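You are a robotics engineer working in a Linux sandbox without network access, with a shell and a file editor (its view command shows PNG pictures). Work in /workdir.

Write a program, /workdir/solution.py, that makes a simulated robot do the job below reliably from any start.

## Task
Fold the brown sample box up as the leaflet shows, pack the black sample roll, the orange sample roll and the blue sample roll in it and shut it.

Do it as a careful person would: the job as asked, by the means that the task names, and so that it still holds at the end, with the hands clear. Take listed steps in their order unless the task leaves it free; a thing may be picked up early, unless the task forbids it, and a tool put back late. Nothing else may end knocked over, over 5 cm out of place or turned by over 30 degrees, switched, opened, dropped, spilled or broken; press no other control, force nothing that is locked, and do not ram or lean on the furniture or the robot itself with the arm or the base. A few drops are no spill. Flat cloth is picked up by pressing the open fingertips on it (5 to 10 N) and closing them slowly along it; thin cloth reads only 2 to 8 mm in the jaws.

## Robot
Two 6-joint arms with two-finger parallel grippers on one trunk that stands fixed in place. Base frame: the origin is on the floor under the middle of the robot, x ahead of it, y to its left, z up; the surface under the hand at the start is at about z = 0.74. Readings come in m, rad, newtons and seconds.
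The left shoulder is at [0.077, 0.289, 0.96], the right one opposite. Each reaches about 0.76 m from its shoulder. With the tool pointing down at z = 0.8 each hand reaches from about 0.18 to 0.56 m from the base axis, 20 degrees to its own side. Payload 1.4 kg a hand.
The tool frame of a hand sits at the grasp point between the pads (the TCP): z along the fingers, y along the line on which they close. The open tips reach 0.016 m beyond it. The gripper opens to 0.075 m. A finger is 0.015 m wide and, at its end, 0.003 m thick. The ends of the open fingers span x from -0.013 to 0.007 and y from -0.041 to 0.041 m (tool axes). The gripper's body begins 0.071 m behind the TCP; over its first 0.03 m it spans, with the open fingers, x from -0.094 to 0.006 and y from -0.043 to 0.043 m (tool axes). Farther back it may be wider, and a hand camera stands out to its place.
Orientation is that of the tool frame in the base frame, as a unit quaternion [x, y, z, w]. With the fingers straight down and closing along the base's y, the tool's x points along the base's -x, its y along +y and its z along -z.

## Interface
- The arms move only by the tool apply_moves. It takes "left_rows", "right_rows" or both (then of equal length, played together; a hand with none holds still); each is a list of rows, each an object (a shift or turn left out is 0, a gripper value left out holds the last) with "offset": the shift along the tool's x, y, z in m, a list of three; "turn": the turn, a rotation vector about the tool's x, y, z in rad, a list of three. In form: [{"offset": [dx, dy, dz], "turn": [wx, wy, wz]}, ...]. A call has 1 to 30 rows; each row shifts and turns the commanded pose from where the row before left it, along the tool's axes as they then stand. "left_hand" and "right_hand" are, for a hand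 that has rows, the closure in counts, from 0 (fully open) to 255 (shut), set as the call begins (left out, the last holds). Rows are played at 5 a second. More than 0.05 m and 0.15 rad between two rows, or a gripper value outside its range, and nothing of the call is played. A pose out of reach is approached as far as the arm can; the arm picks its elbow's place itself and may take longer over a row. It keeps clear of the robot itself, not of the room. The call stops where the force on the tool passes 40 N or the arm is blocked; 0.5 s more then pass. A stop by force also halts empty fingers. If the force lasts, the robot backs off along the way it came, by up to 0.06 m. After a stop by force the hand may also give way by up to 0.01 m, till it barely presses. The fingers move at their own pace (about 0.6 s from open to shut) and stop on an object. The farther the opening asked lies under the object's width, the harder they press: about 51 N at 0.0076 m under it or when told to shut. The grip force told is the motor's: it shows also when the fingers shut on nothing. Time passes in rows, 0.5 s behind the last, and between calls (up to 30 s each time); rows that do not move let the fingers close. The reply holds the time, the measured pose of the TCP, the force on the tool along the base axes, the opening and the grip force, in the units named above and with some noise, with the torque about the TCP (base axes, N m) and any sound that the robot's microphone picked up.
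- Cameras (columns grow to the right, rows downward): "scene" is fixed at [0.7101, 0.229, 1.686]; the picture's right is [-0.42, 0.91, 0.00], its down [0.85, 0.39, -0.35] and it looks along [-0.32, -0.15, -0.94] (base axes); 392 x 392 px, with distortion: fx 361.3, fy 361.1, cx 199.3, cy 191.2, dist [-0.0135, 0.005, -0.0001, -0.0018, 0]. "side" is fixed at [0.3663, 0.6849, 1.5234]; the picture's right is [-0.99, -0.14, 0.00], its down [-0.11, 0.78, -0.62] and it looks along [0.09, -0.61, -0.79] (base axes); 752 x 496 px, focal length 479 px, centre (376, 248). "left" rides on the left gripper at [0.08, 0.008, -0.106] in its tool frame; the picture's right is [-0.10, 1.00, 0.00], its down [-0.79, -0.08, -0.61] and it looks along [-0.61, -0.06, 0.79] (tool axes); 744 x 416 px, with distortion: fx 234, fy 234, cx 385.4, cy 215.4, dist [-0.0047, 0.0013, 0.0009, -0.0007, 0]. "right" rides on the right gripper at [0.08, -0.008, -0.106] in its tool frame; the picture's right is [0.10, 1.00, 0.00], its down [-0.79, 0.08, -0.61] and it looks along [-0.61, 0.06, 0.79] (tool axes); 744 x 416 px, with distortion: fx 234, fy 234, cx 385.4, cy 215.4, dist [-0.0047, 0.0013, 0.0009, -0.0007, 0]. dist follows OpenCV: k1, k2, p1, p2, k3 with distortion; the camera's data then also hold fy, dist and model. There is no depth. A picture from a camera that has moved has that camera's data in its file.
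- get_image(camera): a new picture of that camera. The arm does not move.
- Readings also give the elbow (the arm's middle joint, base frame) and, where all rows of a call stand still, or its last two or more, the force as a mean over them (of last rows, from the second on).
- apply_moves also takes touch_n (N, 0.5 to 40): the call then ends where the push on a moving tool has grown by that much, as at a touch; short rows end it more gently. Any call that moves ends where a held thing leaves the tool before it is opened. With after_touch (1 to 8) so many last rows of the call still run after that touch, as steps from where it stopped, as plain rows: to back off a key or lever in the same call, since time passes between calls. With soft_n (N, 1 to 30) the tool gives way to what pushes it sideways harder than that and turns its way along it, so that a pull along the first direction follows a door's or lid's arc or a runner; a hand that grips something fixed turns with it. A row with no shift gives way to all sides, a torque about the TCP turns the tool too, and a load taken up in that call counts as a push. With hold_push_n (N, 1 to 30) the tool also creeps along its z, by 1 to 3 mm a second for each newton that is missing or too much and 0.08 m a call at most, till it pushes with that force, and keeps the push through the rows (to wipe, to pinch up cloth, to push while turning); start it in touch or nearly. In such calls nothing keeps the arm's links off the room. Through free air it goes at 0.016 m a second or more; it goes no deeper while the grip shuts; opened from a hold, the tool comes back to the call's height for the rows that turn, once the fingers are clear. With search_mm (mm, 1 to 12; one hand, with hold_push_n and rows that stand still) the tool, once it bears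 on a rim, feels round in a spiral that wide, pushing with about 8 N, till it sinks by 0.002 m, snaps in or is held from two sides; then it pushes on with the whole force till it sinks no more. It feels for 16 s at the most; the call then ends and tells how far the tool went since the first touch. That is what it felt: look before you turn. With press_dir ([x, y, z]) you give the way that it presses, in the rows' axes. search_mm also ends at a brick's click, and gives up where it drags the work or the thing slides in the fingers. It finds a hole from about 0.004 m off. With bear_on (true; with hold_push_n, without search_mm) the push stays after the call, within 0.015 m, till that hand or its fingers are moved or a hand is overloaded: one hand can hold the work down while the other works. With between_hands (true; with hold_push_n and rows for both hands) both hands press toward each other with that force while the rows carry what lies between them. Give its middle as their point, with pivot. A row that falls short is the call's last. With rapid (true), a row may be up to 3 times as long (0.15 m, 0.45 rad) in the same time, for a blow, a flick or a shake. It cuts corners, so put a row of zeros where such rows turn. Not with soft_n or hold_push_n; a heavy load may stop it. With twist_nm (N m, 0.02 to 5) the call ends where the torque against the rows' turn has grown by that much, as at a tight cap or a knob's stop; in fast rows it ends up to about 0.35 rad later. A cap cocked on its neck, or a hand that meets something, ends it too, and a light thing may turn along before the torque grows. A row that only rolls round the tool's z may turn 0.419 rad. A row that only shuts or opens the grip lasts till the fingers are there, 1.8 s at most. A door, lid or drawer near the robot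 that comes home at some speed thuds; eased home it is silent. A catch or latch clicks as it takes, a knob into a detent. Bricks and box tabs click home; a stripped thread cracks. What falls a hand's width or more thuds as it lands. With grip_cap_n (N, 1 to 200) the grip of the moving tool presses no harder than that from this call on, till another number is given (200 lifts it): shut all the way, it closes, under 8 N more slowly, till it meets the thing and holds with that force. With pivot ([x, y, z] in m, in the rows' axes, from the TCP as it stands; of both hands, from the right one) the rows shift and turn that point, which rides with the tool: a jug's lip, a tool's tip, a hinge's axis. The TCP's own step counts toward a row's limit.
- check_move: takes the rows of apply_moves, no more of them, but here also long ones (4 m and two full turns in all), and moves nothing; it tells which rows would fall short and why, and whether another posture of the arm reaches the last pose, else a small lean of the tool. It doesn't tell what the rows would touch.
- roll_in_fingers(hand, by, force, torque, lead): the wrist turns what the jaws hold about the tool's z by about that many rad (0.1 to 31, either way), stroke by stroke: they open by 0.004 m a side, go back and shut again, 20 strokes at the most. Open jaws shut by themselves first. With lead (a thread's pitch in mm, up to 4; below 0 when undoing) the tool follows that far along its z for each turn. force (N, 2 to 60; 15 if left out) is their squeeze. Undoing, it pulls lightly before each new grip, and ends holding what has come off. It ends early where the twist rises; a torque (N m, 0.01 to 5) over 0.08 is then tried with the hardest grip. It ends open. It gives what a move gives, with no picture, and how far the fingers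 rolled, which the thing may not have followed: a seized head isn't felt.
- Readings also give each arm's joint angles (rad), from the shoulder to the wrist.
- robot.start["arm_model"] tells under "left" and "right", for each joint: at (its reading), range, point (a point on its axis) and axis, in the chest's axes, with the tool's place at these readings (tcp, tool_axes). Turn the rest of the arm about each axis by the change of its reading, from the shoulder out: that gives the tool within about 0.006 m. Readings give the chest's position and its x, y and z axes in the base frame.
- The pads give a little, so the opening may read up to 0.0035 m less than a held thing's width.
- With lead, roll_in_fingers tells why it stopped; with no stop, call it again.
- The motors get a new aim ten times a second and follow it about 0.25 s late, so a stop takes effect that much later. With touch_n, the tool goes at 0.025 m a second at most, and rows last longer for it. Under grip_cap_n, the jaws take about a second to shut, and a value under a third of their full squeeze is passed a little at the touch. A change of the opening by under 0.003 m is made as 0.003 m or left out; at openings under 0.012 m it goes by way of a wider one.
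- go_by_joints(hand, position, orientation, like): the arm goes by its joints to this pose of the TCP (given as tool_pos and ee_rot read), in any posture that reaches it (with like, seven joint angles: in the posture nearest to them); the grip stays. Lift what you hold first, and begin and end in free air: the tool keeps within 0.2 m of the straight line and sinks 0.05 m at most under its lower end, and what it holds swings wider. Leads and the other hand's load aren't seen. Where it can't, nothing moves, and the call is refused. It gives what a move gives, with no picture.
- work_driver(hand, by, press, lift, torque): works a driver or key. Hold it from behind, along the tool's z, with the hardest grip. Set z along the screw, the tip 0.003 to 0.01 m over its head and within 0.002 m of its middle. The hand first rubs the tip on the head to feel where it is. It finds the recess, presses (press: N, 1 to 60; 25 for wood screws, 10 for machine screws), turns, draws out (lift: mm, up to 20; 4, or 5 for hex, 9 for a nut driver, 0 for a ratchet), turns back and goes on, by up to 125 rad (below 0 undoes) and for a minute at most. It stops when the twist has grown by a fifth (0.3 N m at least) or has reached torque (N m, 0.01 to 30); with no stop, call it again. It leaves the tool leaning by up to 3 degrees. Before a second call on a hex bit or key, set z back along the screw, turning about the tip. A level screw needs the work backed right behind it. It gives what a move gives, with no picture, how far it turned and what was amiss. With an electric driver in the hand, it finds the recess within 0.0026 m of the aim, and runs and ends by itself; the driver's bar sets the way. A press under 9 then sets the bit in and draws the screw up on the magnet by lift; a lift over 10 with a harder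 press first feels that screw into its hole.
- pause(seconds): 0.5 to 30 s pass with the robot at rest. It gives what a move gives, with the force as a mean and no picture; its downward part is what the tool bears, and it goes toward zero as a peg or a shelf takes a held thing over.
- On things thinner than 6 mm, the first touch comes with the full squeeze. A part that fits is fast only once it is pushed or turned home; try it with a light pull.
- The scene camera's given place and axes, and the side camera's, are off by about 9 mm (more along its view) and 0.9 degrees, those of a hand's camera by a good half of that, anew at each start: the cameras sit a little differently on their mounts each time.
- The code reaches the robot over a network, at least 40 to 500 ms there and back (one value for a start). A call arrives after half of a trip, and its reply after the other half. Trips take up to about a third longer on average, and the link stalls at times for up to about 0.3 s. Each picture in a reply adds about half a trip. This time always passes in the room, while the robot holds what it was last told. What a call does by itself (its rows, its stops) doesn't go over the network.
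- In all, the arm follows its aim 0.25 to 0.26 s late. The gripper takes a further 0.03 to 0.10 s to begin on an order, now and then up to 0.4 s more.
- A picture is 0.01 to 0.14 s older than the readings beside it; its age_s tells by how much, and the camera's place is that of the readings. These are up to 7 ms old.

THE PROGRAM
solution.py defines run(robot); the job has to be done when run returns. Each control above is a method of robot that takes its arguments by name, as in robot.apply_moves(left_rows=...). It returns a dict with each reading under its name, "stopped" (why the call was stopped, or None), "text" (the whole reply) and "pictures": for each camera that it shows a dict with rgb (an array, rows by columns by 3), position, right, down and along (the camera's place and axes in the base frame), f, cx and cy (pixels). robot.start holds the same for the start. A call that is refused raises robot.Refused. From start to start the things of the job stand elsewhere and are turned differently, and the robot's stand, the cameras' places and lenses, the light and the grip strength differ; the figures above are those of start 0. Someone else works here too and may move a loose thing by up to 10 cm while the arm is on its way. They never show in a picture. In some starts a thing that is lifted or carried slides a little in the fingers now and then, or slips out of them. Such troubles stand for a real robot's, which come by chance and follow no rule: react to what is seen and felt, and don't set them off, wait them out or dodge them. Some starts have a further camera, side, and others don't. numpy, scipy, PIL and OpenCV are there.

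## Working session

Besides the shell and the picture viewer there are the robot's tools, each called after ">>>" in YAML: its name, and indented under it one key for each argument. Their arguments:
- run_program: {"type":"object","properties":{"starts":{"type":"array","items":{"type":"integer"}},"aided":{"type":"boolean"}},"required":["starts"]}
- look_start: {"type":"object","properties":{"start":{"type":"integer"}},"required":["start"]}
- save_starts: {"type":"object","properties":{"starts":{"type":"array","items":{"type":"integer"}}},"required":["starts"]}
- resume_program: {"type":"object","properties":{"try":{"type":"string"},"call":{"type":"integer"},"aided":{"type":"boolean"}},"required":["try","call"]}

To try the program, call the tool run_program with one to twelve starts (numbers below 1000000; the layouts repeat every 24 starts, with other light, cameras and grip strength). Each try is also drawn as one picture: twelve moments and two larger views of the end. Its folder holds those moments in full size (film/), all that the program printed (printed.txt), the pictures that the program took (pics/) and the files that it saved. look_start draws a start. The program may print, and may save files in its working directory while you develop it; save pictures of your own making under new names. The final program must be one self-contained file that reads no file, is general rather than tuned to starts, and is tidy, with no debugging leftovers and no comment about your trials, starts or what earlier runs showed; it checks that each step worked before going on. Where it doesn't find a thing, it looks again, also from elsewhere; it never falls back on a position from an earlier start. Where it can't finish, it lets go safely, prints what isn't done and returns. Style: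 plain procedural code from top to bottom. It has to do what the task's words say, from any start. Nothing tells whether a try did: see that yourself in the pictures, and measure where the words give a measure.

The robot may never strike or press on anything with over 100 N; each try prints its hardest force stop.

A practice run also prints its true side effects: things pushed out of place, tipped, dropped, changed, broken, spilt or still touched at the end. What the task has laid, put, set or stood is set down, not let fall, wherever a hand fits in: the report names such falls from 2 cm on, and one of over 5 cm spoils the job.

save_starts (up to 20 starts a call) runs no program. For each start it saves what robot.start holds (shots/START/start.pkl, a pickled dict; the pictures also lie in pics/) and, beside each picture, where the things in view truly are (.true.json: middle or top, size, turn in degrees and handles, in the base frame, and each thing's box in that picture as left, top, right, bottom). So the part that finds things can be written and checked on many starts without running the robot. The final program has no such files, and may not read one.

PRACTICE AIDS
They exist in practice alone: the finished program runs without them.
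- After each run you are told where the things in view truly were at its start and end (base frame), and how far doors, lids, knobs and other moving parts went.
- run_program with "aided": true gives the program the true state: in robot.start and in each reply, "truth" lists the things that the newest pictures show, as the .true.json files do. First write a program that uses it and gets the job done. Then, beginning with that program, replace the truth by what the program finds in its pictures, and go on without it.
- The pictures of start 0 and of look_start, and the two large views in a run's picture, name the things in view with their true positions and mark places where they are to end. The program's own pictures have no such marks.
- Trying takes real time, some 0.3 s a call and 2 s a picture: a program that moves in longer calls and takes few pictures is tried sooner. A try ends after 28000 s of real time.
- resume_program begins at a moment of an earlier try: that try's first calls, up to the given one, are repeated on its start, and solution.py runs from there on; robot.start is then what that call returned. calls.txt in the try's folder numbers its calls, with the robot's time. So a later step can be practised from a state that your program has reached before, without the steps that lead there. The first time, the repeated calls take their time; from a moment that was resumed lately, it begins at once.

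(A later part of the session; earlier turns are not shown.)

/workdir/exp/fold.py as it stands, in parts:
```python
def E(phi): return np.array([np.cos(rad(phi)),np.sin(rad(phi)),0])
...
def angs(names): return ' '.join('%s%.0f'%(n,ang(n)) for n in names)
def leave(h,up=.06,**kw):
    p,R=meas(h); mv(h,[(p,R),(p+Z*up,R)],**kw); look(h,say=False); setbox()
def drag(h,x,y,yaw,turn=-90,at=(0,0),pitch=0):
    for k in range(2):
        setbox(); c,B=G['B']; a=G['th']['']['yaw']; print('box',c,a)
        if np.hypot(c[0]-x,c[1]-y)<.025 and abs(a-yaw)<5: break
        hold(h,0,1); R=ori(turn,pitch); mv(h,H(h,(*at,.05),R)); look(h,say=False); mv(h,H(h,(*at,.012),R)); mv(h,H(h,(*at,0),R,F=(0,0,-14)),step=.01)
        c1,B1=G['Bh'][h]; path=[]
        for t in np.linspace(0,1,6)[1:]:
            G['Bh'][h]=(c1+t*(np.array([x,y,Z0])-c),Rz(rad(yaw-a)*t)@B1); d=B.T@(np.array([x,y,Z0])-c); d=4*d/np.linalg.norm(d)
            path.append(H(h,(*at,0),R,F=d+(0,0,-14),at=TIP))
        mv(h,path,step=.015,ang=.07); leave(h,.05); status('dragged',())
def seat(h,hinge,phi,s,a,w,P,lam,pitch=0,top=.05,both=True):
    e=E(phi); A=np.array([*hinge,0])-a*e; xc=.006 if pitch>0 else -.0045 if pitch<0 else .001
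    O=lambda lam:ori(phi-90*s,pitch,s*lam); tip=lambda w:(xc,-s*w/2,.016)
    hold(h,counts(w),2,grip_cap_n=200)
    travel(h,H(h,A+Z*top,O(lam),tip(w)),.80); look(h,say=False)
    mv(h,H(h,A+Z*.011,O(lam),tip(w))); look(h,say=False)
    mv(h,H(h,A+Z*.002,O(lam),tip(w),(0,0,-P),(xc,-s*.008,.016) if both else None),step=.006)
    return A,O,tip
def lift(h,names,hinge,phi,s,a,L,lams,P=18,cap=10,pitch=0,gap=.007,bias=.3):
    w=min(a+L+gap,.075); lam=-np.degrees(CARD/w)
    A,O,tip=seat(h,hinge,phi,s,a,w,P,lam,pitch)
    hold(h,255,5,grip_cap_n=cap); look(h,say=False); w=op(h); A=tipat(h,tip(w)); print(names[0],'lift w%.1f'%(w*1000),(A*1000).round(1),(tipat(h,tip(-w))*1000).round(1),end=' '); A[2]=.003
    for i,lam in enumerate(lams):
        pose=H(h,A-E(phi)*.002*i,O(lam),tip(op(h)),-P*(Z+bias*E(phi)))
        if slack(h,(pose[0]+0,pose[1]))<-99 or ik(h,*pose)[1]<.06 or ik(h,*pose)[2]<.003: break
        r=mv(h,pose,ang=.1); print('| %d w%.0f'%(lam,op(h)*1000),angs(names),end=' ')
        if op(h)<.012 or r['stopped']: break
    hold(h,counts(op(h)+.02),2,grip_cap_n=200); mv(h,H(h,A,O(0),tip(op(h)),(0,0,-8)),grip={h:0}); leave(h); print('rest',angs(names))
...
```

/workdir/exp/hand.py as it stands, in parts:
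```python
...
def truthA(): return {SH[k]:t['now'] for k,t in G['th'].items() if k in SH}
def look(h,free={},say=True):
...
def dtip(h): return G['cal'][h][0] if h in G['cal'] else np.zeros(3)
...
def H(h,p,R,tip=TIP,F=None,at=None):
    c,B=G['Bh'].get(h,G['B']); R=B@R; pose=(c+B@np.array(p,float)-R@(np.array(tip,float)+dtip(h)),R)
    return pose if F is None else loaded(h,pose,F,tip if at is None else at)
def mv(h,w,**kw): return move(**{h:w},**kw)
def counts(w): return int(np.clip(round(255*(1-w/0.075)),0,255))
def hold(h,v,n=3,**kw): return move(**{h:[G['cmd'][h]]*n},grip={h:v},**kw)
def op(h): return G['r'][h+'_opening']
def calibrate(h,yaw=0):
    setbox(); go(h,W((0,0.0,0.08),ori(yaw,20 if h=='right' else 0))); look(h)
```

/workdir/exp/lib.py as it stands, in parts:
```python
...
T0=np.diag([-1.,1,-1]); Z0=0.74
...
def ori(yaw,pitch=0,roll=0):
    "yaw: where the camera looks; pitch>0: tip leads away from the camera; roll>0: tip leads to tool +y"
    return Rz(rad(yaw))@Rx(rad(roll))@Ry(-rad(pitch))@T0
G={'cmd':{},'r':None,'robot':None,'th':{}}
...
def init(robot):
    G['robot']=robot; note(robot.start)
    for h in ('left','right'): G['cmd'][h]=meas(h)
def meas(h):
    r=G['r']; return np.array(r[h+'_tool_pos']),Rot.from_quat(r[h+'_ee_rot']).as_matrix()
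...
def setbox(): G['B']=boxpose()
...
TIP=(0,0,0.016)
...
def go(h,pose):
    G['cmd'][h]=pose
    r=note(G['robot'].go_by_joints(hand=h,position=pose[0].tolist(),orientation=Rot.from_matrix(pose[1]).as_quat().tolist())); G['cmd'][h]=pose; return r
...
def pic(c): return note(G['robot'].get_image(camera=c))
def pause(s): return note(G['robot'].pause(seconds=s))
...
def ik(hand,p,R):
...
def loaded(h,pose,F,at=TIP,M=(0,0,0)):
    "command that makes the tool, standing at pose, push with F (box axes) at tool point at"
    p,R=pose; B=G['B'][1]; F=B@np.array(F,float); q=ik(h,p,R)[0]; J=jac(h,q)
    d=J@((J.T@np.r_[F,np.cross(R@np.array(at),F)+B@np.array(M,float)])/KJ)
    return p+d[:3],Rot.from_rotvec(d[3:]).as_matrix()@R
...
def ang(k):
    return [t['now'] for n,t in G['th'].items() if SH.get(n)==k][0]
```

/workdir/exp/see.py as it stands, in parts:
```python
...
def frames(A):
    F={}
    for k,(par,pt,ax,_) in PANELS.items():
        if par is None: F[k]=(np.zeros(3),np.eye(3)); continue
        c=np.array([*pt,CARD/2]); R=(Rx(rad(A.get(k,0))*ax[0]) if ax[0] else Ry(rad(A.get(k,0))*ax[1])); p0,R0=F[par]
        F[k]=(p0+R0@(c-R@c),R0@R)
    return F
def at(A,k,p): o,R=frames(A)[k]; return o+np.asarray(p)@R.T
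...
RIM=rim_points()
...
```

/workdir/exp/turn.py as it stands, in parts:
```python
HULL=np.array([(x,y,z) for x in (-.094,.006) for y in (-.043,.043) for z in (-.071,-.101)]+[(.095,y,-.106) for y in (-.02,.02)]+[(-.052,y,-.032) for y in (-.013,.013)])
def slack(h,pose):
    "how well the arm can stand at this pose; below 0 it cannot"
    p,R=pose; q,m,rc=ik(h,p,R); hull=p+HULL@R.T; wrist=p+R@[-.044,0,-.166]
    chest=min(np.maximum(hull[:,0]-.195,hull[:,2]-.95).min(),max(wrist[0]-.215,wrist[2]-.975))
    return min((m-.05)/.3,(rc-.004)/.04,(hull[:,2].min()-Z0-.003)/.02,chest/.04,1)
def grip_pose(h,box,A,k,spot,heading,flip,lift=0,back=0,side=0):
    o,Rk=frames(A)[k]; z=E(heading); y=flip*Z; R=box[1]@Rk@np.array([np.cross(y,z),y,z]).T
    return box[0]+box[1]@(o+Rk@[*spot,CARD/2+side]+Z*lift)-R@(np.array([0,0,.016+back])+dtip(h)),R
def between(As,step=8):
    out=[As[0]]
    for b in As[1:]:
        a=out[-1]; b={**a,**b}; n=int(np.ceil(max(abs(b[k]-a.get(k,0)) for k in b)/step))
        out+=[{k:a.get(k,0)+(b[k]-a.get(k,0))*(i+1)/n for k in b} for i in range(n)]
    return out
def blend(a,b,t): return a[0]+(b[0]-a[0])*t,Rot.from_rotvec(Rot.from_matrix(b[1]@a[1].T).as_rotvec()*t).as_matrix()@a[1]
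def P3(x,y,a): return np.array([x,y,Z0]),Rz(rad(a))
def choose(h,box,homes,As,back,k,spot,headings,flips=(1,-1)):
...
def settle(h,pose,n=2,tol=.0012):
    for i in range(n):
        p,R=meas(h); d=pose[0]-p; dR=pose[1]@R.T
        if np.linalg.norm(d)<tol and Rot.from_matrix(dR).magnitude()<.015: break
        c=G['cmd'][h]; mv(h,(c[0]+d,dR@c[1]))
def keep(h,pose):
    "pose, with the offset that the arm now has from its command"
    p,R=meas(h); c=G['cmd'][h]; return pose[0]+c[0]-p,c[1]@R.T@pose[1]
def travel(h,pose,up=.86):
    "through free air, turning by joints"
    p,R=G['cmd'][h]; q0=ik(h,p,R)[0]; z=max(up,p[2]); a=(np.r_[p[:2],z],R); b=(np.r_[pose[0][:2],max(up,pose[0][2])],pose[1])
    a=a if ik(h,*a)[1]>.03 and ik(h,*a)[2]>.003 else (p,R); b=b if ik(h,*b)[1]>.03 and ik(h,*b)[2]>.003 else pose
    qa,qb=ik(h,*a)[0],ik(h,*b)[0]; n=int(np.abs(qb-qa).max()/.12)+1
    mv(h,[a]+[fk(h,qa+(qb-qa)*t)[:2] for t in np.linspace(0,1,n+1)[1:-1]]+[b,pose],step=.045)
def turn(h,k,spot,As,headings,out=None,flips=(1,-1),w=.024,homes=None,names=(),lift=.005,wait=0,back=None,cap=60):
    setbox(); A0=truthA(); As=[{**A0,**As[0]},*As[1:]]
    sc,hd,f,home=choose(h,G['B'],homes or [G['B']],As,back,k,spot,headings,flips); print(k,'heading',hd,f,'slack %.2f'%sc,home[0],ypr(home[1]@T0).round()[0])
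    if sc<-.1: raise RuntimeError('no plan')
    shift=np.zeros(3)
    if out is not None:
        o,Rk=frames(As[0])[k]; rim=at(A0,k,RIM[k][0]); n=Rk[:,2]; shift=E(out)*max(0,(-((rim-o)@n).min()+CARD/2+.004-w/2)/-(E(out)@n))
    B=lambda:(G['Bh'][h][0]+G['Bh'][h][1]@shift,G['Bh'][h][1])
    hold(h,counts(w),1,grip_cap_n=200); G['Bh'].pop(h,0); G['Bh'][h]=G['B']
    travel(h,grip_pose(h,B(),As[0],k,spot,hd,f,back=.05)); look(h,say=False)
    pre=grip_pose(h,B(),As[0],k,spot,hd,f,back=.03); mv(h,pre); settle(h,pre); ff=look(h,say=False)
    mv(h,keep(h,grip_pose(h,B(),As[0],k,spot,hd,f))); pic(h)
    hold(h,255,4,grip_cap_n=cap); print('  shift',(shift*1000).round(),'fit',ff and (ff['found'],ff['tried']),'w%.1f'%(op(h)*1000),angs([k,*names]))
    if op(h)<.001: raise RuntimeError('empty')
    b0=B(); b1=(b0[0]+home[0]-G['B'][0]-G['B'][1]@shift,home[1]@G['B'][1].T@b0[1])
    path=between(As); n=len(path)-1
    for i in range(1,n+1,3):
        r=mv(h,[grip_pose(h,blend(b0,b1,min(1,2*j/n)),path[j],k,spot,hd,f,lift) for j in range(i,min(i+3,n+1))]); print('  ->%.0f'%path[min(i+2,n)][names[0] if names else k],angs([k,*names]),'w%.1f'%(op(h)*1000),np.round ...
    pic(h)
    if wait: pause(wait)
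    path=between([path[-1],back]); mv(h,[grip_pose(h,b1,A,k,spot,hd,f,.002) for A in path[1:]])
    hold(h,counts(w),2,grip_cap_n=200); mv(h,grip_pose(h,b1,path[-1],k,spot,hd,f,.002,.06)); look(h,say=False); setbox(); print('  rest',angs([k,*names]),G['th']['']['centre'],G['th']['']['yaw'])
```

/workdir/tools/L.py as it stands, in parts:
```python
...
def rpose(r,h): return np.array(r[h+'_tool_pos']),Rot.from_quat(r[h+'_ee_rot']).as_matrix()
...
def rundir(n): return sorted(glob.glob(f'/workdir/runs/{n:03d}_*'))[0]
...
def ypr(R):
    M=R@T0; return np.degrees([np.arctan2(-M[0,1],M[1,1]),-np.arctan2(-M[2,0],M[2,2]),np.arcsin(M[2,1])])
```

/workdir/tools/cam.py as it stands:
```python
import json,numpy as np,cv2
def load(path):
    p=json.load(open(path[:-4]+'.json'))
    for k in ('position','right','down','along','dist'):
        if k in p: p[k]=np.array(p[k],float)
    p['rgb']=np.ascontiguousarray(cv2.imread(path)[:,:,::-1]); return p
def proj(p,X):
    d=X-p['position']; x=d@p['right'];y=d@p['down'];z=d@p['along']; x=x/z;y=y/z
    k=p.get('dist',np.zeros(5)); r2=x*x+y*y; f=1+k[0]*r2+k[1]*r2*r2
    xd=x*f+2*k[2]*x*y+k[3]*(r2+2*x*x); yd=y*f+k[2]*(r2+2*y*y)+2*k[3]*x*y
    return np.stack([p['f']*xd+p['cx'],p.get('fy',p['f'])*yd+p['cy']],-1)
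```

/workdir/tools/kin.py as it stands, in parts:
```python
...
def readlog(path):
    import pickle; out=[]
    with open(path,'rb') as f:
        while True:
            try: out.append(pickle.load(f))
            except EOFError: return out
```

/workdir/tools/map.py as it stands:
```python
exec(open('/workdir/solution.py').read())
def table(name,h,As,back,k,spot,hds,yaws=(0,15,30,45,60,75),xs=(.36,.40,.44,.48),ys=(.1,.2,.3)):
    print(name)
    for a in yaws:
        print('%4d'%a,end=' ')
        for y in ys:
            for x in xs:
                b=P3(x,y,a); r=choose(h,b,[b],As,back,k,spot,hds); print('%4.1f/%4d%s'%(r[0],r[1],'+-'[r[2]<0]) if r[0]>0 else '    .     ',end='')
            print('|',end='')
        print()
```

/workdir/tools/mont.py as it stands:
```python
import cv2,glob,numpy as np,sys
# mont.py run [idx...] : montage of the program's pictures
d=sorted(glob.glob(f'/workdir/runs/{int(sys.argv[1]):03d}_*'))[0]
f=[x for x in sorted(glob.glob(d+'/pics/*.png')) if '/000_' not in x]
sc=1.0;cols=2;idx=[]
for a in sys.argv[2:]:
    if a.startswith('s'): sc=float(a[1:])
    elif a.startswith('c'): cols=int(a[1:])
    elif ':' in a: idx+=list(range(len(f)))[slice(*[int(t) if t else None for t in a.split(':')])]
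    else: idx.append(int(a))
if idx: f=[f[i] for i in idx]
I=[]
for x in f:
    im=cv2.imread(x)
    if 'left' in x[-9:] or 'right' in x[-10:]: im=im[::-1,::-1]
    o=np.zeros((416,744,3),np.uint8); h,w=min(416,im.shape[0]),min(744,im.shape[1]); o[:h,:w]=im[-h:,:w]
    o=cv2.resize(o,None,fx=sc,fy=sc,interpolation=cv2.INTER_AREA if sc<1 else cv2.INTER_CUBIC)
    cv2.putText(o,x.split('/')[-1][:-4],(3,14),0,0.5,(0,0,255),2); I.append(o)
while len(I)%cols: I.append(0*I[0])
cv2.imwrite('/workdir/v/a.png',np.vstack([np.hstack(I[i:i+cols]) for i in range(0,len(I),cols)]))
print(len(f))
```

```bash
cd /workdir; python - <<'E'
exec(open('/workdir/tools/map.py').read())
for side,ear,su,sv,g in (('RS','RBE',1,1,62),('LS','LBE',-1,1,62),('LS','LFE',-1,-1,70),('LS','LFE',-1,-1,85)):
    table(ear+str(g),'left',[{ear:g},{side:66}],{side:35,ear:g-15},ear,(.099*su,.096*sv),[-90*sv-su*sv*d for d in (30,35,25,40,45,20,15,50)],yaws=(0,15,30,45,60,75,90) if su>0 else (-30,-15,0,15,30,45,60,75,90),xs=(.34,.38,.42,.46),ys=(.1,.2,.3))
E
```

```text
RBE62
   0  0.3/-105-    .         .         .     |    .         .         .         .     |    .         .         .         .     |
  15  0.7/-110- 0.7/-105- 0.1/-105-    .     | 0.6/-105- 0.1/-105-    .         .     |    .         .         .         .     |
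  30  0.4/-120- 1.0/-115- 0.9/-110- 0.7/-105-| 0.3/-115- 0.7/-110- 0.7/-105- 0.1/-105-| 0.0/-110- 0.1/-105-    .         .     |
  45     .      0.6/-120- 1.0/-115- 1.0/-115-|    .      0.6/-120- 0.9/-115- 0.9/-110-|    .      0.1/-115- 0.7/-105- 0.4/-105-|
  60     .         .      0.5/-120- 1.0/-115-|    .         .      0.5/-120- 1.0/-115-|    .         .      0.5/-120- 0.9/-110-|
  75     .         .         .      0.7/-120-|    .         .         .      0.7/-120-|    .         .         .      0.7/-120-|
  90     .         .         .      0.5/-120-|    .         .         .      0.5/-120-|    .         .         .      0.5/-120-|
LBE62
 -30     .      0.0/ -55- 0.5/ -45- 0.1/ -40-|    .      0.0/ -55- 0.4/ -45- 0.1/ -40-|    .         .      0.1/ -40-    .     |
 -15     .         .         .      0.2/ -45-|    .         .         .      0.2/ -45-|    .         .         .      0.0/ -40-|
   0     .         .         .         .     |    .         .         .         .     |    .         .         .         .     |
  15     .         .         .         .     |    .         .         .         .     |    .         .         .         .     |
  30     .         .         .         .     |    .         .         .         .     |    .         .         .         .     |
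  45     .         .         .         .     |    .         .         .         .     |    .         .         .         .     |
  60     .         .         .         .     |    .         .         .         .     |    .         .         .         .     |
  75     .         .         .         .     |    .         .         .         .     |    .         .         .         .     |
  90     .         .         .      0.4/ -65+|    .         .         .      0.5/ -60+|    .         .         .      0.5/ -60+|
LFE70
 -30     .         .         .         .     |    .         .         .         .     |    .         .         .         .     |
 -15     .         .         .         .     |    .         .         .         .     |    .         .         .         .     |
   0     .         .         .         .     |    .         .         .         .     |    .         .         .         .     |
  15     .         .         .         .     |    .         .         .         .     |    .         .         .      0.1/  45+|
  30     .         .         .         .     |    .         .         .         .     |    .         .      0.3/  45+ 0.0/  40+|
  45     .         .         .         .     |    .         .         .         .     | 0.2/  50+ 0.3/  40+    .         .     |
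  60     .         .         .         .     |    .         .         .         .     | 0.0/  40+    .         .         .     |
  75     .         .         .         .     |    .         .         .         .     |    .         .         .         .     |
  90     .         .         .         .     |    .         .         .         .     |    .         .         .         .     |
LFE85
 -30     .         .         .         .     |    .         .         .         .     |    .         .         .         .     |
 -15     .         .         .         .     |    .         .         .         .     |    .         .         .         .     |
   0     .         .         .         .     |    .         .         .         .     |    .         .         .         .     |
  15     .         .         .         .     |    .         .         .      0.0/  45+|    .         .         .      0.1/  50+|
  30     .         .         .         .     |    .         .      0.3/  50+ 0.4/  40+|    .         .      0.3/  50+ 0.6/  40+|
  45     .         .         .         .     | 0.2/  60+ 0.4/  45+ 0.1/  40+    .     | 0.3/  65+ 0.8/  50+ 0.8/  45+ 0.6/  40+|
  60     .         .         .         .     | 0.3/  50-    .         .         .     | 0.8/  55+ 0.5/  45+ 0.3/  40+    .     |
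  75     .         .         .         .     | 0.0/  65-    .         .         .     | 0.6/  50- 0.2/  50-    .         .     |
  90     .         .         .         .     | 0.2/  75-    .         .         .     | 0.4/  60-    .         .         .     |
```

```bash
cd /workdir; python - <<'E'
exec(open('/workdir/tools/map.py').read())
for side,ear,su,sv,g in (('RS','RBE',1,1,62),('LS','LBE',-1,1,62),('LS','LFE',-1,-1,70)):
    table(ear+str(g),'left',[{ear:g},{side:44}],{side:15},ear,(.099*su,.096*sv),[-90*sv-su*sv*d for d in (20,15,25,10,30,35,40,5,0)],yaws=(-15,0,15,30,45,60,75),xs=(.34,.38,.42,.46),ys=(.1,.2,.3))
for side,su,sv in (('RS',1,1),('LS',-1,-1)):
    table(side,'left',[{side:52},{side:146}],{side:84},side,(.096*su,.03*sv),[90+90*su+su*d for d in (0,10,20,-10,30,-20)],yaws=(15,30,45,60,75,90),xs=(.34,.38,.42,.46),ys=(.1,.2,.3))
E
```

```text
RBE62
 -15  0.8/ -90- 0.1/ -90-    .         .     | 0.6/ -90-    .         .         .     |    .         .         .         .     |
   0  0.9/-100- 0.8/ -90- 0.4/ -90-    .     | 0.9/ -95- 0.8/ -90- 0.0/ -90-    .     | 0.6/ -90-    .         .         .     |
  15  1.0/-105- 1.0/-105- 0.9/ -95- 0.8/ -90-| 0.9/-100- 0.9/ -95- 0.8/ -90- 0.4/ -90-| 0.8/ -90- 0.8/ -90- 0.3/ -90-    .     |
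  30  0.8/-115- 1.0/-110- 1.0/-110- 1.0/-105-| 0.7/-110- 1.0/-105- 0.9/-100- 0.9/ -95-| 0.6/-105- 0.9/ -95- 0.9/ -95- 0.8/ -90-|
  45  0.1/-125- 1.0/-115- 1.0/-110- 1.0/-110-| 0.1/-125- 1.0/-115- 1.0/-110- 1.0/-110-| 0.0/-115- 0.9/-105- 1.0/-105- 0.9/-100-|
  60     .      0.5/-120- 1.0/-110- 1.0/-110-|    .      0.5/-120- 1.0/-110- 1.0/-110-|    .      0.5/-120- 1.0/-110- 1.0/-110-|
  75     .      0.1/-125- 1.0/-115- 1.0/-110-|    .      0.1/-125- 1.0/-115- 1.0/-110-|    .      0.1/-125- 1.0/-115- 1.0/-110-|
LBE62
 -15     .      0.1/ -80- 0.5/ -70- 0.9/ -60-|    .      0.1/ -80- 0.5/ -70- 0.9/ -60-|    .         .      0.2/ -65- 0.6/ -55-|
   0     .         .      0.3/ -85- 0.7/ -75-|    .         .      0.0/ -85- 0.5/ -75-|    .         .         .      0.3/ -70-|
  15     .         .         .      0.3/ -85-|    .         .         .      0.3/ -85-|    .         .         .      0.0/ -80-|
  30     .         .         .         .     |    .         .         .         .     |    .         .         .         .     |
  45     .         .         .         .     |    .         .         .         .     |    .         .         .         .     |
  60     .         .         .         .     |    .         .         .         .     |    .         .         .         .     |
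  75     .         .         .      0.3/ -90+|    .         .         .      0.3/ -85-|    .         .         .      0.6/ -80-|
LFE70
 -15     .         .         .         .     |    .         .         .         .     |    .         .         .      0.2/  80+|
   0     .         .         .         .     |    .         .         .      0.0/  65+|    .         .      0.0/  80+ 0.4/  70+|
  15     .         .         .         .     |    .         .      0.0/  65+ 0.3/  50+|    .         .      0.4/  70+ 0.6/  60+|
  30     .         .         .         .     |    .      0.3/  65+ 0.6/  50+    .     | 0.2/  80+ 0.5/  70+ 0.8/  55+ 0.9/  50+|
  45     .         .         .         .     | 0.4/  65+ 0.1/  55-    .         .     | 0.9/  65+ 0.9/  55+ 0.9/  50+ 0.2/  50+|
  60     .         .         .         .     |    .         .         .         .     | 0.7/  65+ 0.3/  60+ 0.0/  55-    .     |
  75     .         .         .         .     |    .         .         .         .     | 0.3/  75+    .         .         .     |
RS
  15     .         .         .         .     |    .         .         .         .     |    .         .         .         .     |
  30  0.5/ 200- 0.6/ 210-    .         .     |    .         .         .         .     |    .         .         .         .     |
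  45  0.6/ 200- 0.9/ 200- 0.7/ 210- 0.7/ 210-| 0.6/ 200- 0.3/ 200- 0.5/ 210-    .     |    .         .         .         .     |
  60  0.4/ 180- 1.0/ 190- 1.0/ 190- 0.9/ 200-| 0.4/ 180- 0.9/ 200- 0.9/ 200- 0.7/ 210-| 0.1/ 190- 0.3/ 200- 0.5/ 210- 0.1/ 210-|
  75  0.3/ 180- 0.9/ 190- 1.0/ 190- 1.0/ 190-| 0.5/ 170- 0.9/ 180- 1.0/ 190- 1.0/ 190-| 0.3/ 180- 0.7/ 190- 0.9/ 200- 0.8/ 200-|
  90  0.1/ 180- 0.4/ 190- 0.9/ 200- 0.9/ 200-| 0.6/ 170- 1.0/ 180- 1.0/ 190- 1.0/ 190-| 0.5/ 180- 0.9/ 180- 1.0/ 190- 1.0/ 190-|
LS
  15     .         .         .         .     |    .         .         .         .     |    .         .         .         .     |
  30     .         .         .      0.5/ -30+|    .         .         .      0.2/ -30+|    .         .         .         .     |
  45     .         .      0.4/ -10+ 0.8/ -20+|    .         .      0.3/ -10+ 0.7/ -30+|    .         .      0.2/ -20+ 0.4/ -30+|
  60     .      0.1/ -10+ 0.7/ -20+ 0.9/ -20+| 0.1/  10+ 0.6/   0+ 1.0/ -10+ 0.9/ -20+| 0.0/  10+ 0.2/   0+ 0.7/ -20+ 0.9/ -20+|
  75     .      0.5/ -20+ 0.7/ -30+ 0.7/ -30+| 0.4/   0+ 1.0/ -10+ 0.9/ -20+ 0.9/ -20+| 0.7/   0+ 1.0/   0+ 1.0/ -10+ 1.0/ -10+|
  90     .         .         .         .     | 0.5/ -20+ 0.9/ -20+ 0.7/ -20+ 0.7/ -30+| 1.0/ -10+ 1.0/ -10+ 1.0/ -10+ 0.9/ -20+|
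```

```bash
cd /workdir; python - <<'E'
s=open('exp/fold.py').read()
a=s.index('def drag'); b=s.index('def seat')
s=s[:a]+'''def press_pose(box,p,R,F,h,dt=True):
    R=box[1]@R; pose=(box[0]+box[1]@np.array(p,float)-R@(np.array(TIP)+dtip(h)),R); B=G['B']; G['B']=box
    pose=loaded(h,pose,F); G['B']=B; return pose
def drag(h,goal,P=11):
    for k in range(3):
        setbox(); b=G['B']; da=Rot.from_matrix(goal[1]@b[1].T).magnitude(); d=np.linalg.norm(goal[0]-b[0]); print('drag',b[0],G['th']['']['yaw'])
        if d<.025 and da<.1: break
        opts=[]
        for su,sv in ((-1,-1),(-1,1),(1,1),(1,-1)):
            p=(.101*su,.08*sv,.003)
            for yaw in (0,180):
                for pitch in (0,15,-15,28,-28):
                    R=ori(yaw,pitch); sc=[min(slack(h,press_pose(blend(b,goal,t),p,R,(0,0,-P),h),0),slack(h,press_pose(blend(b,goal,t),p+Z*.05,R,(0,0,0),h))) for t in (0,.25,.5,.75,1)]
                    sc=np.minimum.accumulate(sc); n=int((sc>.1).sum()); opts.append((n+min(sc[max(n-1,0)],.6)-abs(pitch)*.01,(n-1)/4,p,yaw,pitch))
        sc,T,p,yaw,pitch=max(opts); print('  ',sc,T,p,yaw,pitch); R=ori(yaw,pitch); G['Bh'][h]=b
        hold(h,counts(.055),1,grip_cap_n=200); travel(h,H(h,p+Z*.05,R)); look(h,say=False); mv(h,H(h,p+Z*.01,R)); look(h,say=False); mv(h,H(h,p,R,F=(0,0,-P)),step=.01)
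        b0=G['Bh'][h]; b1=(b0[0]+goal[0]-b[0],goal[1]@b[1].T@b0[1]); d=b1[0]+b1[1]@p-b0[0]-b0[1]@p; d=.3*P*d/np.linalg.norm(d)
        mv(h,[press_pose(blend(b0,b1,t),p,R,blend(b0,b1,t)[1].T@d-P*Z,h) for t in np.linspace(0,T,7)[1:]],step=.015,ang=.07); leave(h,.05)
'''+s[b:]
s=s.replace("if slack(h,(pose[0]+0,pose[1]))<-99 or ik(h,*pose)[1]<.06 or ik(h,*pose)[2]<.003: break","if ik(h,*pose)[1]<.06 or ik(h,*pose)[2]<.003: print('limit',ik(h,*pose)[1:],end=' '); break")
open('exp/fold.py','w').write(s)
s=open('exp/turn.py').read()
s=s.replace("def slack(h,pose):","def slack(h,pose,table=1):").replace("(hull[:,2].min()-Z0-.003)/.02,","(hull[:,2].min()-Z0-.003)/.02 if table else 1,")
a=s.index('def turn(')
s=s[:a]+'''def turn(h,k,spot,As,headings,out=None,flips=(1,-1),w=.03,then=None,names=(),lift=.004,wait=0,back=None,cap=60,low=.002):
    setbox(); A0=truthA(); As=[{**A0,**As[0]},*As[1:]]
    sc,hd,f,home=choose(h,G['B'],[G['B']],As,back,k,spot,headings,flips); print(k,'heading',hd,f,'slack %.2f'%sc)
    if sc<-.1: raise RuntimeError('no plan')
    def spots(back,gap):
        box=G['Bh'][h]; p,R=grip_pose(h,box,As[0],k,spot,hd,f)
        if out is None: return p-R[:,2]*back,R
        o,Rk=frames(As[0])[k]; n=box[1]@Rk[:,2]; e=box[1]@E(out); tips=np.array([p+R@(np.array([x,0,.016])+dtip(h))-n*(w/2+y) for x in (-.005,.006) for y in (0,.0025)])
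        p=p+Z*(box[0][2]+low-tips[:,2].min()); rim=box[0]+at(A0,k,RIM[k][0])@box[1].T; mid=p+R@(np.array(TIP)+dtip(h))
        return p+e*(-((rim-mid)@n).min()+gap-w/2)/-(e@n)-R[:,2]*back,R
    hold(h,counts(w),1,grip_cap_n=200); G['Bh'][h]=G['B']
    travel(h,spots(.06,.011)); look(h,say=False)
    pre=spots(.03,.011); mv(h,pre); settle(h,pre); ff=look(h,say=False)
    mv(h,[keep(h,spots(0,.010)),keep(h,spots(0,-.002))],step=.01); pic(h)
    hold(h,255,4,grip_cap_n=cap); print('  fit',ff and (ff['found'],ff['tried']),'w%.1f'%(op(h)*1000),angs([k,*names]))
    if op(h)<.001: raise RuntimeError('empty')
    b=G['Bh'][h]; d=meas(h)[0]-grip_pose(h,b,As[0],k,spot,hd,f)[0]; b0=(b[0]+d*[1,1,0],b[1]); print('  d',(b[1].T@d*1000).round(1)); look(h,say=False); print('  seen',(b[1].T@(G['Bh'][h][0]-b0[0])*1000).round(1))
    path=between(As); n=len(path)-1
    for i in range(1,n+1,3):
        r=mv(h,[grip_pose(h,b0,path[j],k,spot,hd,f,lift) for j in range(i,min(i+3,n+1))]); print('  ->%.0f'%path[min(i+2,n)][names[0] if names else k],angs([k,*names]),'w%.1f'%(op(h)*1000),np.round(r[h+'_contact_force']),np.round(r[h+'_moment'],2),G['th']['']['tilt'])
    pic(h)
    if wait: pause(wait)
    path=between([path[-1],back]); mv(h,[grip_pose(h,b0,A,k,spot,hd,f,lift) for A in path[1:]]); b1=b0
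    if then is not None:
        setbox(); b1=(b0[0]+then[0]-G['B'][0],then[1]@G['B'][1].T@b0[1]); mv(h,[grip_pose(h,blend(b0,b1,t),path[-1],k,spot,hd,f,lift) for t in (.25,.5,.75,1)],step=.02,ang=.1)
    hold(h,counts(w),2,grip_cap_n=200); mv(h,grip_pose(h,b1,path[-1],k,spot,hd,f,lift,.06)); look(h,say=False); setbox(); print('  rest',angs([k,*names]),G['th']['']['centre'],G['th']['']['yaw'])
'''
open('exp/turn.py','w').write(s)
E
cat > exp/e5.py <<'E'
def side_up(h,side,ear,su,sv,g,smax,p2,p3):
    for k in range(4):
        lift(h,[ear],(.1*su,.0832*sv),90*sv,sv,.012,.0453 if sv>0 else .0493,[8,18,28,36,44,52],P=16,cap=8)
        if ang(ear)>=20: break
    turn(h,ear,(.101*su,.097*sv),[{ear:g},{side:smax}],[-90*sv-su*sv*d for d in (25,30,35,20,40,45,15,50)],90*sv,names=[side],back={side:25,ear:g-10},then=p2)
    turn(h,side,(.096*su,.083*sv),[{side:62},{side:150}],[90+90*su+su*d for d in (0,10,20,30,-10)],90-90*su,names=[side,ear],back={side:84},then=p3)
def run(robot):
    init(robot); setbox(); h='left'
    go('right',(np.array([0.3,-0.3,0.95]),T0)); calibrate(h,-90); drag(h,P3(.41,.21,42))
    side_up(h,'RS','RBE',1,1,62,64,P3(.41,.18,55),P3(.40,.3,42))
    side_up(h,'LS','LFE',-1,-1,70,60,P3(.42,.2,60),P3(.40,.15,0))
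E
./mk e5
```

```text
(no output)
```

>>> run_program:
  starts: [16]
  aided: true

```text
start 16: the program crashed; ended at 254 s after 182 calls; force stops 5, the hardest at 53 N; side effects: none; picture: runs/040_start16/film.png
truly, at the start (base frame, m): brown sample box middle [0.401, 0.112, 0.741], turned 2.0 degrees; black sample roll middle [0.259, -0.205, 0.752], turned -180.0 degrees; brown sample box inside top [0.401, 0.114, 0.743], turned 2.0 degrees; orange sample roll middle [0.545, -0.114, 0.752], turned 149.0 degrees; blue sample roll middle [0.496, -0.197, 0.752], turned -14.0 degrees; brown sample box left side middle [0.301, 0.109, 0.741], turned to 0.0 degrees (shut 90.0, open 0.0); brown sample box left front ear middle [0.305, 0.003, 0.741], turned to 0.0 degrees (shut 90.0, open 0.0); brown sample box left back ear middle [0.298, 0.214, 0.741], turned to 0.0 degrees (shut 90.0, open 0.0); brown sample box front wall middle [0.405, 0.007, 0.741], turned to -0.0 degrees (shut 90.0, open 0.0); brown sample box inner wall middle [0.406, -0.038, 0.741], turned to 0.0 degrees (shut 90.0, open 0.0); brown sample box wall top middle [0.406, -0.016, 0.741], turned to 0.0 degrees (shut 90.0, open 0.0); brown sample box back wall middle [0.398, 0.218, 0.741], turned to -0.0 degrees (shut 90.0, open 0.0); brown sample box right side middle [0.502, 0.116, 0.741], turned to 0.0 degrees (shut 90.0, open 0.0); brown sample box right front ear middle [0.505, 0.009, 0.741], turned to 0.0 degrees (shut 90.0, open 0.0); brown sample box left lid wing middle [0.303, 0.318, 0.741], turned to 0.0 degrees (shut 90.0, open 0.0); brown sample box right back ear middle [0.498, 0.221, 0.741], turned to 0.0 degrees (shut 90.0, open 0.0)
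truly, at the end (base frame, m): brown sample box middle [0.379, 0.271, 0.742], turned 48.0 degrees; black sample roll middle [0.259, -0.205, 0.752], turned -180.0 degrees; brown sample box inside top [0.378, 0.273, 0.743], turned 48.0 degrees; orange sample roll middle [0.545, -0.114, 0.752], turned 149.0 degrees; blue sample roll middle [0.496, -0.197, 0.752], turned -14.0 degrees; brown sample box left front ear middle [0.39, 0.126, 0.747], turned to 12.4 degrees (shut 90.0, open 0.0); brown sample box front wall middle [0.457, 0.2, 0.742], turned to 0.3 degrees (shut 90.0, open 0.0); brown sample box wall top middle [0.474, 0.185, 0.742], turned to -0.2 degrees (shut 90.0, open 0.0); brown sample box left side middle [0.311, 0.197, 0.742], turned to -0.0 degrees (shut 90.0, open 0.0); brown sample box inner wall middle [0.49, 0.17, 0.742], turned to -0.3 degrees (shut 90.0, open 0.0); brown sample box right front ear middle [0.517, 0.264, 0.76], turned to -1.3 degrees (shut 90.0, open 0.0); brown sample box right side middle [0.438, 0.336, 0.76], turned to 74.1 degrees (shut 90.0, open 0.0); brown sample box left back ear middle [0.234, 0.268, 0.742], turned to 1.1 degrees (shut 90.0, open 0.0); brown sample box back wall middle [0.301, 0.343, 0.742], turned to -0.0 degrees (shut 90.0, open 0.0); brown sample box right back ear middle [0.357, 0.402, 0.761], turned to 13.8 degrees (shut 90.0, open 0.0); brown sample box left lid wing middle [0.163, 0.345, 0.742], turned to 0.0 degrees (shut 90.0, open 0.0)
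truly, parts that move: brown sample box left side turns from 90 (shut) to 0 (open) degrees: 0 at the start, -0.1 to 0.2 on the way, -0 at the end; brown sample box left front ear turns from 90 (shut) to 0 (open) degrees: 0 at the start, 0 to 31.6 on the way, 12.4 at the end; brown sample box left back ear turns from 90 (shut) to 0 (open) degrees: 0 at the start, 0 to 3.1 on the way, 1.1 at the end; brown sample box front wall turns from 90 (shut) to 0 (open) degrees: -0 at the start, -2.7 to 0.4 on the way, 0.3 at the end; brown sample box inner wall turns from 90 (shut) to 0 (open) degrees: 0 at the start, -0.3 to 0 on the way, -0.3 at the end; brown sample box wall top turns from 90 (shut) to 0 (open) degrees: 0 at the start, -0.3 to 0 on the way, -0.2 at the end; brown sample box back wall turns from 90 (shut) to 0 (open) degrees: -0 at the start, -0.1 to 3.3 on the way, -0 at the end; brown sample box right side turns from 90 (shut) to 0 (open) degrees: 0 at the start, -0.4 to 137 on the way, 74.1 at the end
the force on the tool passed its limit at 46 
| 28 w48 LFE9 rest LFE9
LFE lift w48.7 [-100.1  -82.8    4.5] [-100.5 -131.5    2.2] | 8 w48 LFE18 | 18 w48 LFE29 STOPPED stopped in row 2 (left hand): the force on the tool passed its limit at 53 
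| 28 w48 LFE12 rest LFE10
STOPPED stopped in row 2 (left hand): the force on the tool passed its limit at 40 
LFE lift w51.0 [-102.7  -80.3    4. ] [-103.5 -131.3    1.7] | 8 w50 LFE21 | 18 w48 LFE32 STOPPED stopped in row 2 (left hand): the force on the tool passed its limit at 47 
| 28 w46 LFE16 rest LFE10
LFE lift w49.9 [-101.1  -81.2    4. ] [-101.1 -131.1    1.6] | 8 w49 LFE19 | 18 w47 LFE30 STOPPED stopped in row 2 (left hand): the force on the tool passed its limit at 48 
| 28 w45 LFE14    | left hand out of reach, approached as far as the arm can: row 1 (row 1: the arm can't take that pose from this posture; short by 0.0 m and 0.052 rad)
rest LFE12
LFE heading 40 1 slack 0.12
Traceback (most recent call last):
  File "solution.py", line 433, in run
    side_up(h,'LS','LFE',-1,-1,70,60,P3(.42,.2,60),P3(.40,.15,0))
    ~~~~~~~^^^^^^^^^^^^^^^^^^^^^^^^^^^^^^^^^^^^^^^^^^^^^^^^^^^^^^
  File "solution.py", line 427, in side_up
    turn(h,ear,(.101*su,.097*sv),[{ear:g},{side:smax}],[-90*sv-su*sv*d for d in (25,30,35,20,40,45,15,50)],90*sv,names=[side],back={side:25,ear:g-10},then=p2)
    ~~~~^^^^^^^^^^^^^^^^^^^^^^^^^^^^^^^^^^^^^^^^^^^^^^^^^^^^^^^^^^^^^^^^^^^^^^^^^^^^^^^^^^^^^^^^^^^^^^^^^^^^^^^^^^^^^^^^^^^^^^^^^^^^^^^^^^^^^^^^^^^^^^^^^^^^^^
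  File "solution.py", line 408, in turn
    travel(h,spots(.06,.011)); look(h,say=False)
    ~~~~~~^^^^^^^^^^^^^^^^^^^
  File "solution.py", line 396, in travel
    mv(h,[a]+[fk(h,qa+(qb-qa)*t)[:2] for t in np.linspace(0,1,n+1)[1:-1]]+[b,pose],step=.045)
    ~~^^^^^^^^^^^^^^^^^^^^^^^^^^^^^^^^^^^^^^^^^^^^^^^^^^^^^^^^^^^^^^^^^^^^^^^^^^^^^^^^^^^^^^^
  File "solution.py", line 294, in mv
    def mv(h,w,**kw): return move(**{h:w},**kw)
                             ~~~~^^^^^^^^^^^^^^
  File "solution.py", line 65, in move
    if mg<0.02 or rc<0.002: raise RuntimeError(f'{h} limit {q.round(2)} {mg:.2f} {rc:.3f}')
                            ^^^^^^^^^^^^^^^^^^^^^^^^^^^^^^^^^^^^^^^^^^^^^^^^^^^^^^^^^^^^^^^
RuntimeError: left limit [0.9  1.09 0.   1.06 1.52 2.37 1.79] 0.02 0.042
```

```bash
cd /workdir; head -32 runs/040*/printed.txt | cut -c1-230; grep -n get_image runs/040*/calls.txt | awk '{print $1,$2,$3}' | tr '\n' ';' | cut -c1-900; head -3 runs/040*/calls.txt | cut -c1-200
```

```text
tips left [-0.1055 -2.0969 10.4012] 0.13169084777245102
   see l w75.1 [-34.    6.5  83. ] [41.1  4.9 81.7] [-91.1  -2.3  -0.9] 104 116 {}
drag [0.401 0.112 0.74 ] 2.0
   5.6 1.0 (0.101, 0.08, 0.003) 0 0
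drag [0.404 0.181 0.74 ] 29.0
   5.6 1.0 (0.101, 0.08, 0.003) 0 0
drag [0.409 0.203 0.74 ] 37.0
RBE lift w55.4 [98.2 71.9  3.2] [ 98.3 127.3   0.7] | 8 w55 RBE12 | 18 w52 RBE25 | 28 w48 RBE37 | 36 w44 RBE44 STOPPED stopped in row 2 (left hand): the held thing left the tool; the commanded p
| 44 w30 RBE7 rest RBE14
RBE lift w54.2 [102.3  71.2   3.1] [100.6 125.3   0.6] | 8 w51 RBE27 | 18 w47 RBE40 limit (np.float64(0.057333315621056036), np.float64(-0.014217395485035866)) rest RBE19
RBE lift w55.7 [97.7 68.6  3.4] [ 96.2 124.2   0.9] | 8 w52 RBE32 | 18 w46 RBE45 limit (np.float64(0.055401392830660035), np.float64(-0.01736923596007023)) rest RBE20
RBE lift w49.6 [100.5  74.4   3.5] [ 99.3 123.9   1.1] | 8 w36 RBE51 | 18 w18 RBE86 limit (np.float64(0.08152029839337871), np.float64(-0.03041027740168689)) rest RBE45
RBE heading -105 -1 slack 0.71
  fit (137, 156) w2.0 RBE62 RS-0
  d [ 1.4 -6.2  4.1]
  seen [-4.2 -0.2  0.8]
  ->24 RBE60 RS21 w2.0 [2. 2. 4.] [-0.15  0.34 -0.21] 0
  ->48 RBE60 RS46 w2.0 [1. 1. 6.] [-0.1   0.41 -0.24] 1
  ->64 RBE60 RS64 w2.0 [-2.  0.  6.] [-0.08  0.31 -0.15] 1
  rest RBE45 RS25 [0.42, 0.175, 0.742] 56.0
RS heading 190 -1 slack 0.93
  fit (145, 154) w2.3 RS59 RS59 RBE2
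  d [ 2.1 -1.1  8.8]
  seen [-9.8  1.   0. ]
  ->86 RS83 RS83 RBE2 w2.0 [3. 2. 9.] [-0.2   0.27 -0.12] 0
  ->110 RS109 RS109 RBE1 w2.0 [-5.  0.  6.] [-0.14  0.11 -0.1 ] 0
  ->134 RS136 RS136 RBE-0 w2.0 [ 0. -1.  3.] [-0.06  0.21 -0.02] 0
  ->150 RS137 RS137 RBE-2 w4.9 [0. 5. 9.] [-0.69  0.29 -0.26] 0
  rest RS74 RS74 RBE14 [0.388, 0.27, 0.742] 44.0
LFE lift w49.9 [-97.  -82.2   3.9] [ -95.5 -132.     1.5] | 8 w50 LFE10 | 18 w49 LFE21 STOPPED stopped in row 2 (left hand): the force on the tool passed its limit at 46 
| 28 w48 LFE9 rest LFE9
LFE lift w48.7 [-100.1  -82.8    4.5] [-100.5 -131.5    2.2] | 8 w48 LFE18 | 18 w48 LFE29 STOPPED stopped in row 2 (left hand): the force on the tool passed its limit at 53 
3:3 2.6 s;6:6 9.6 s;8:8 10.9 s;12:12 17.7 s;15:15 20.8 s;17:17 22.3 s;21:21 27.7 s;24:24 30.3 s;26:26 31.6 s;29:29 40.7 s;38:38 52.4 s;41:41 55.4 s;43:43 56.6 s;46:46 66.2 s;52:52 73.9 s;55:55 76.6 s;57:57 77.9 s;60:60 87.5 s;66:66 95.1 s;69:69 97.8 s;71:71 99.2 s;74:74 108.9 s;80:80 116.3 s;83:83 120.1 s;87:87 123.2 s;89:89 125.1 s;91:91 126.9 s;95:95 130.9 s;100:100 138.5 s;103:103 142.9 s;107:107 146.0 s;109:109 147.9 s;111:111 149.8 s;116:116 155.1 s;121:121 162.5 s;124:124 169.3 s;126:126 170.6 s;129:129 180.0 s;136:136 188.2 s;139:139 190.9 s;141:141 192.3 s;144:144 201.6 s;151:151 209.5 s;154:154 212.3 s;156:156 213.8 s;159:159 222.8 s;166:166 230.8 s;169:169 233.6 s;171:171 234.9 s;174:174 244.1 s;181:181 252.6 s;
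1 1.0 s go_by_joints
2 2.4 s go_by_joints
3 2.6 s get_image
```

```bash
cd /workdir; cat > tools/lg.py <<'E'
exec(open('/workdir/tools/L.py').read())
log=readlog(rundir(int(sys.argv[1]))+'/log.pkl'); h=sys.argv[4] if len(sys.argv)>4 else 'left'
for r,c in log:
    if float(sys.argv[2])<=r['t']<=float(sys.argv[3]):
        p,R=rpose(r,h); q=np.array(r[h+'_joint angles']); qc=ik(h,*c[h])[0]
        print('%.1f'%r['t'],(p+R@TIP).round(3),ypr(R).round(),'cmd',(c[h][0]+c[h][1]@TIP).round(3),ypr(c[h][1]).round(),'q',q[JI].round(2),'dq',(qc-q)[JI].round(2),'F',np.round(r[h+'_contact_force']),(r['stopped'] or '')[:20])
E
python tools/lg.py 40 170 188; python tools/mont.py 40 36:44 s0.6 c3
```

```text
170.4 [0.406 0.111 0.756] [47. -1. -3.] cmd [0.392 0.116 0.751] [45. -1. -0.] q [0.38 0.71 1.72 0.66 1.54 1.2 ] dq [ 0.01  0.    0.02  0.01  0.01 -0.02] F [ 1. -1.  1.] 
173.4 [0.401 0.114 0.741] [47. -0. -1.] cmd [0.377 0.135 0.706] [45.  2.  4.] q [0.39 0.75 1.72 0.66 1.56 1.22] dq [ 0.    0.06  0.07 -0.05  0.06 -0.03] F [ 3. -2. 16.] 
179.8 [0.397 0.116 0.741] [47. -0.  0.] cmd [0.377 0.135 0.706] [45.  2.  4.] q [0.39 0.75 1.73 0.66 1.57 1.21] dq [ 0.    0.06  0.06 -0.06  0.06 -0.03] F [ 0.  1. 17.] 
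181.2 [0.394 0.12  0.744] [47. -1. -8.] cmd [0.336 0.163 0.695] [45. -1.  5.] q [0.35 0.65 1.92 0.46 1.5  1.18] dq [-0.    0.09  0.1   0.01  0.1  -0.04] F [ 2. -0. 22.] 
182.2 [0.39  0.12  0.746] [ 47.  -2. -18.] cmd [0.32  0.17  0.688] [46. -2. -2.] q [0.32 0.56 2.13 0.18 1.41 1.16] dq [-0.01  0.11  0.09  0.04  0.12 -0.05] F [ 0.  2. 32.] 
183.4 [0.391 0.117 0.76 ] [ 49.  -5. -26.] cmd [0.31  0.172 0.68 ] [ 48.  -3. -10.] q [0.27 0.5  2.25 0.01 1.29 1.16] dq [-0.01  0.15  0.15 -0.05  0.16 -0.07] F [-2.  1.  4.] stopped in row 2 (le
185.1 [0.397 0.112 0.766] [ 49.  -6. -28.] cmd [0.391 0.117 0.76 ] [ 49.  -5. -26.] q [0.27 0.5  2.24 0.   1.27 1.16] dq [0.   0.   0.02 0.   0.02 0.  ] F [ 2. -1.  0.] 
186.6 [0.401 0.106 0.742] [46. -1. -2.] cmd [0.399 0.117 0.724] [45.  0. -1.] q [0.4  0.75 1.72 0.64 1.54 1.2 ] dq [-0.01  0.03  0.03 -0.06  0.03 -0.02] F [-2. -0. 13.] 
188.0 [0.398 0.11  0.789] [46. -0.  0.] cmd [0.401 0.106 0.802] [46. -1. -2.] q [0.4  0.66 1.66 0.82 1.57 1.21] dq [-0.01 -0.03 -0.    0.   -0.03 -0.01] F [ 2. -1. -2.] 
8
```

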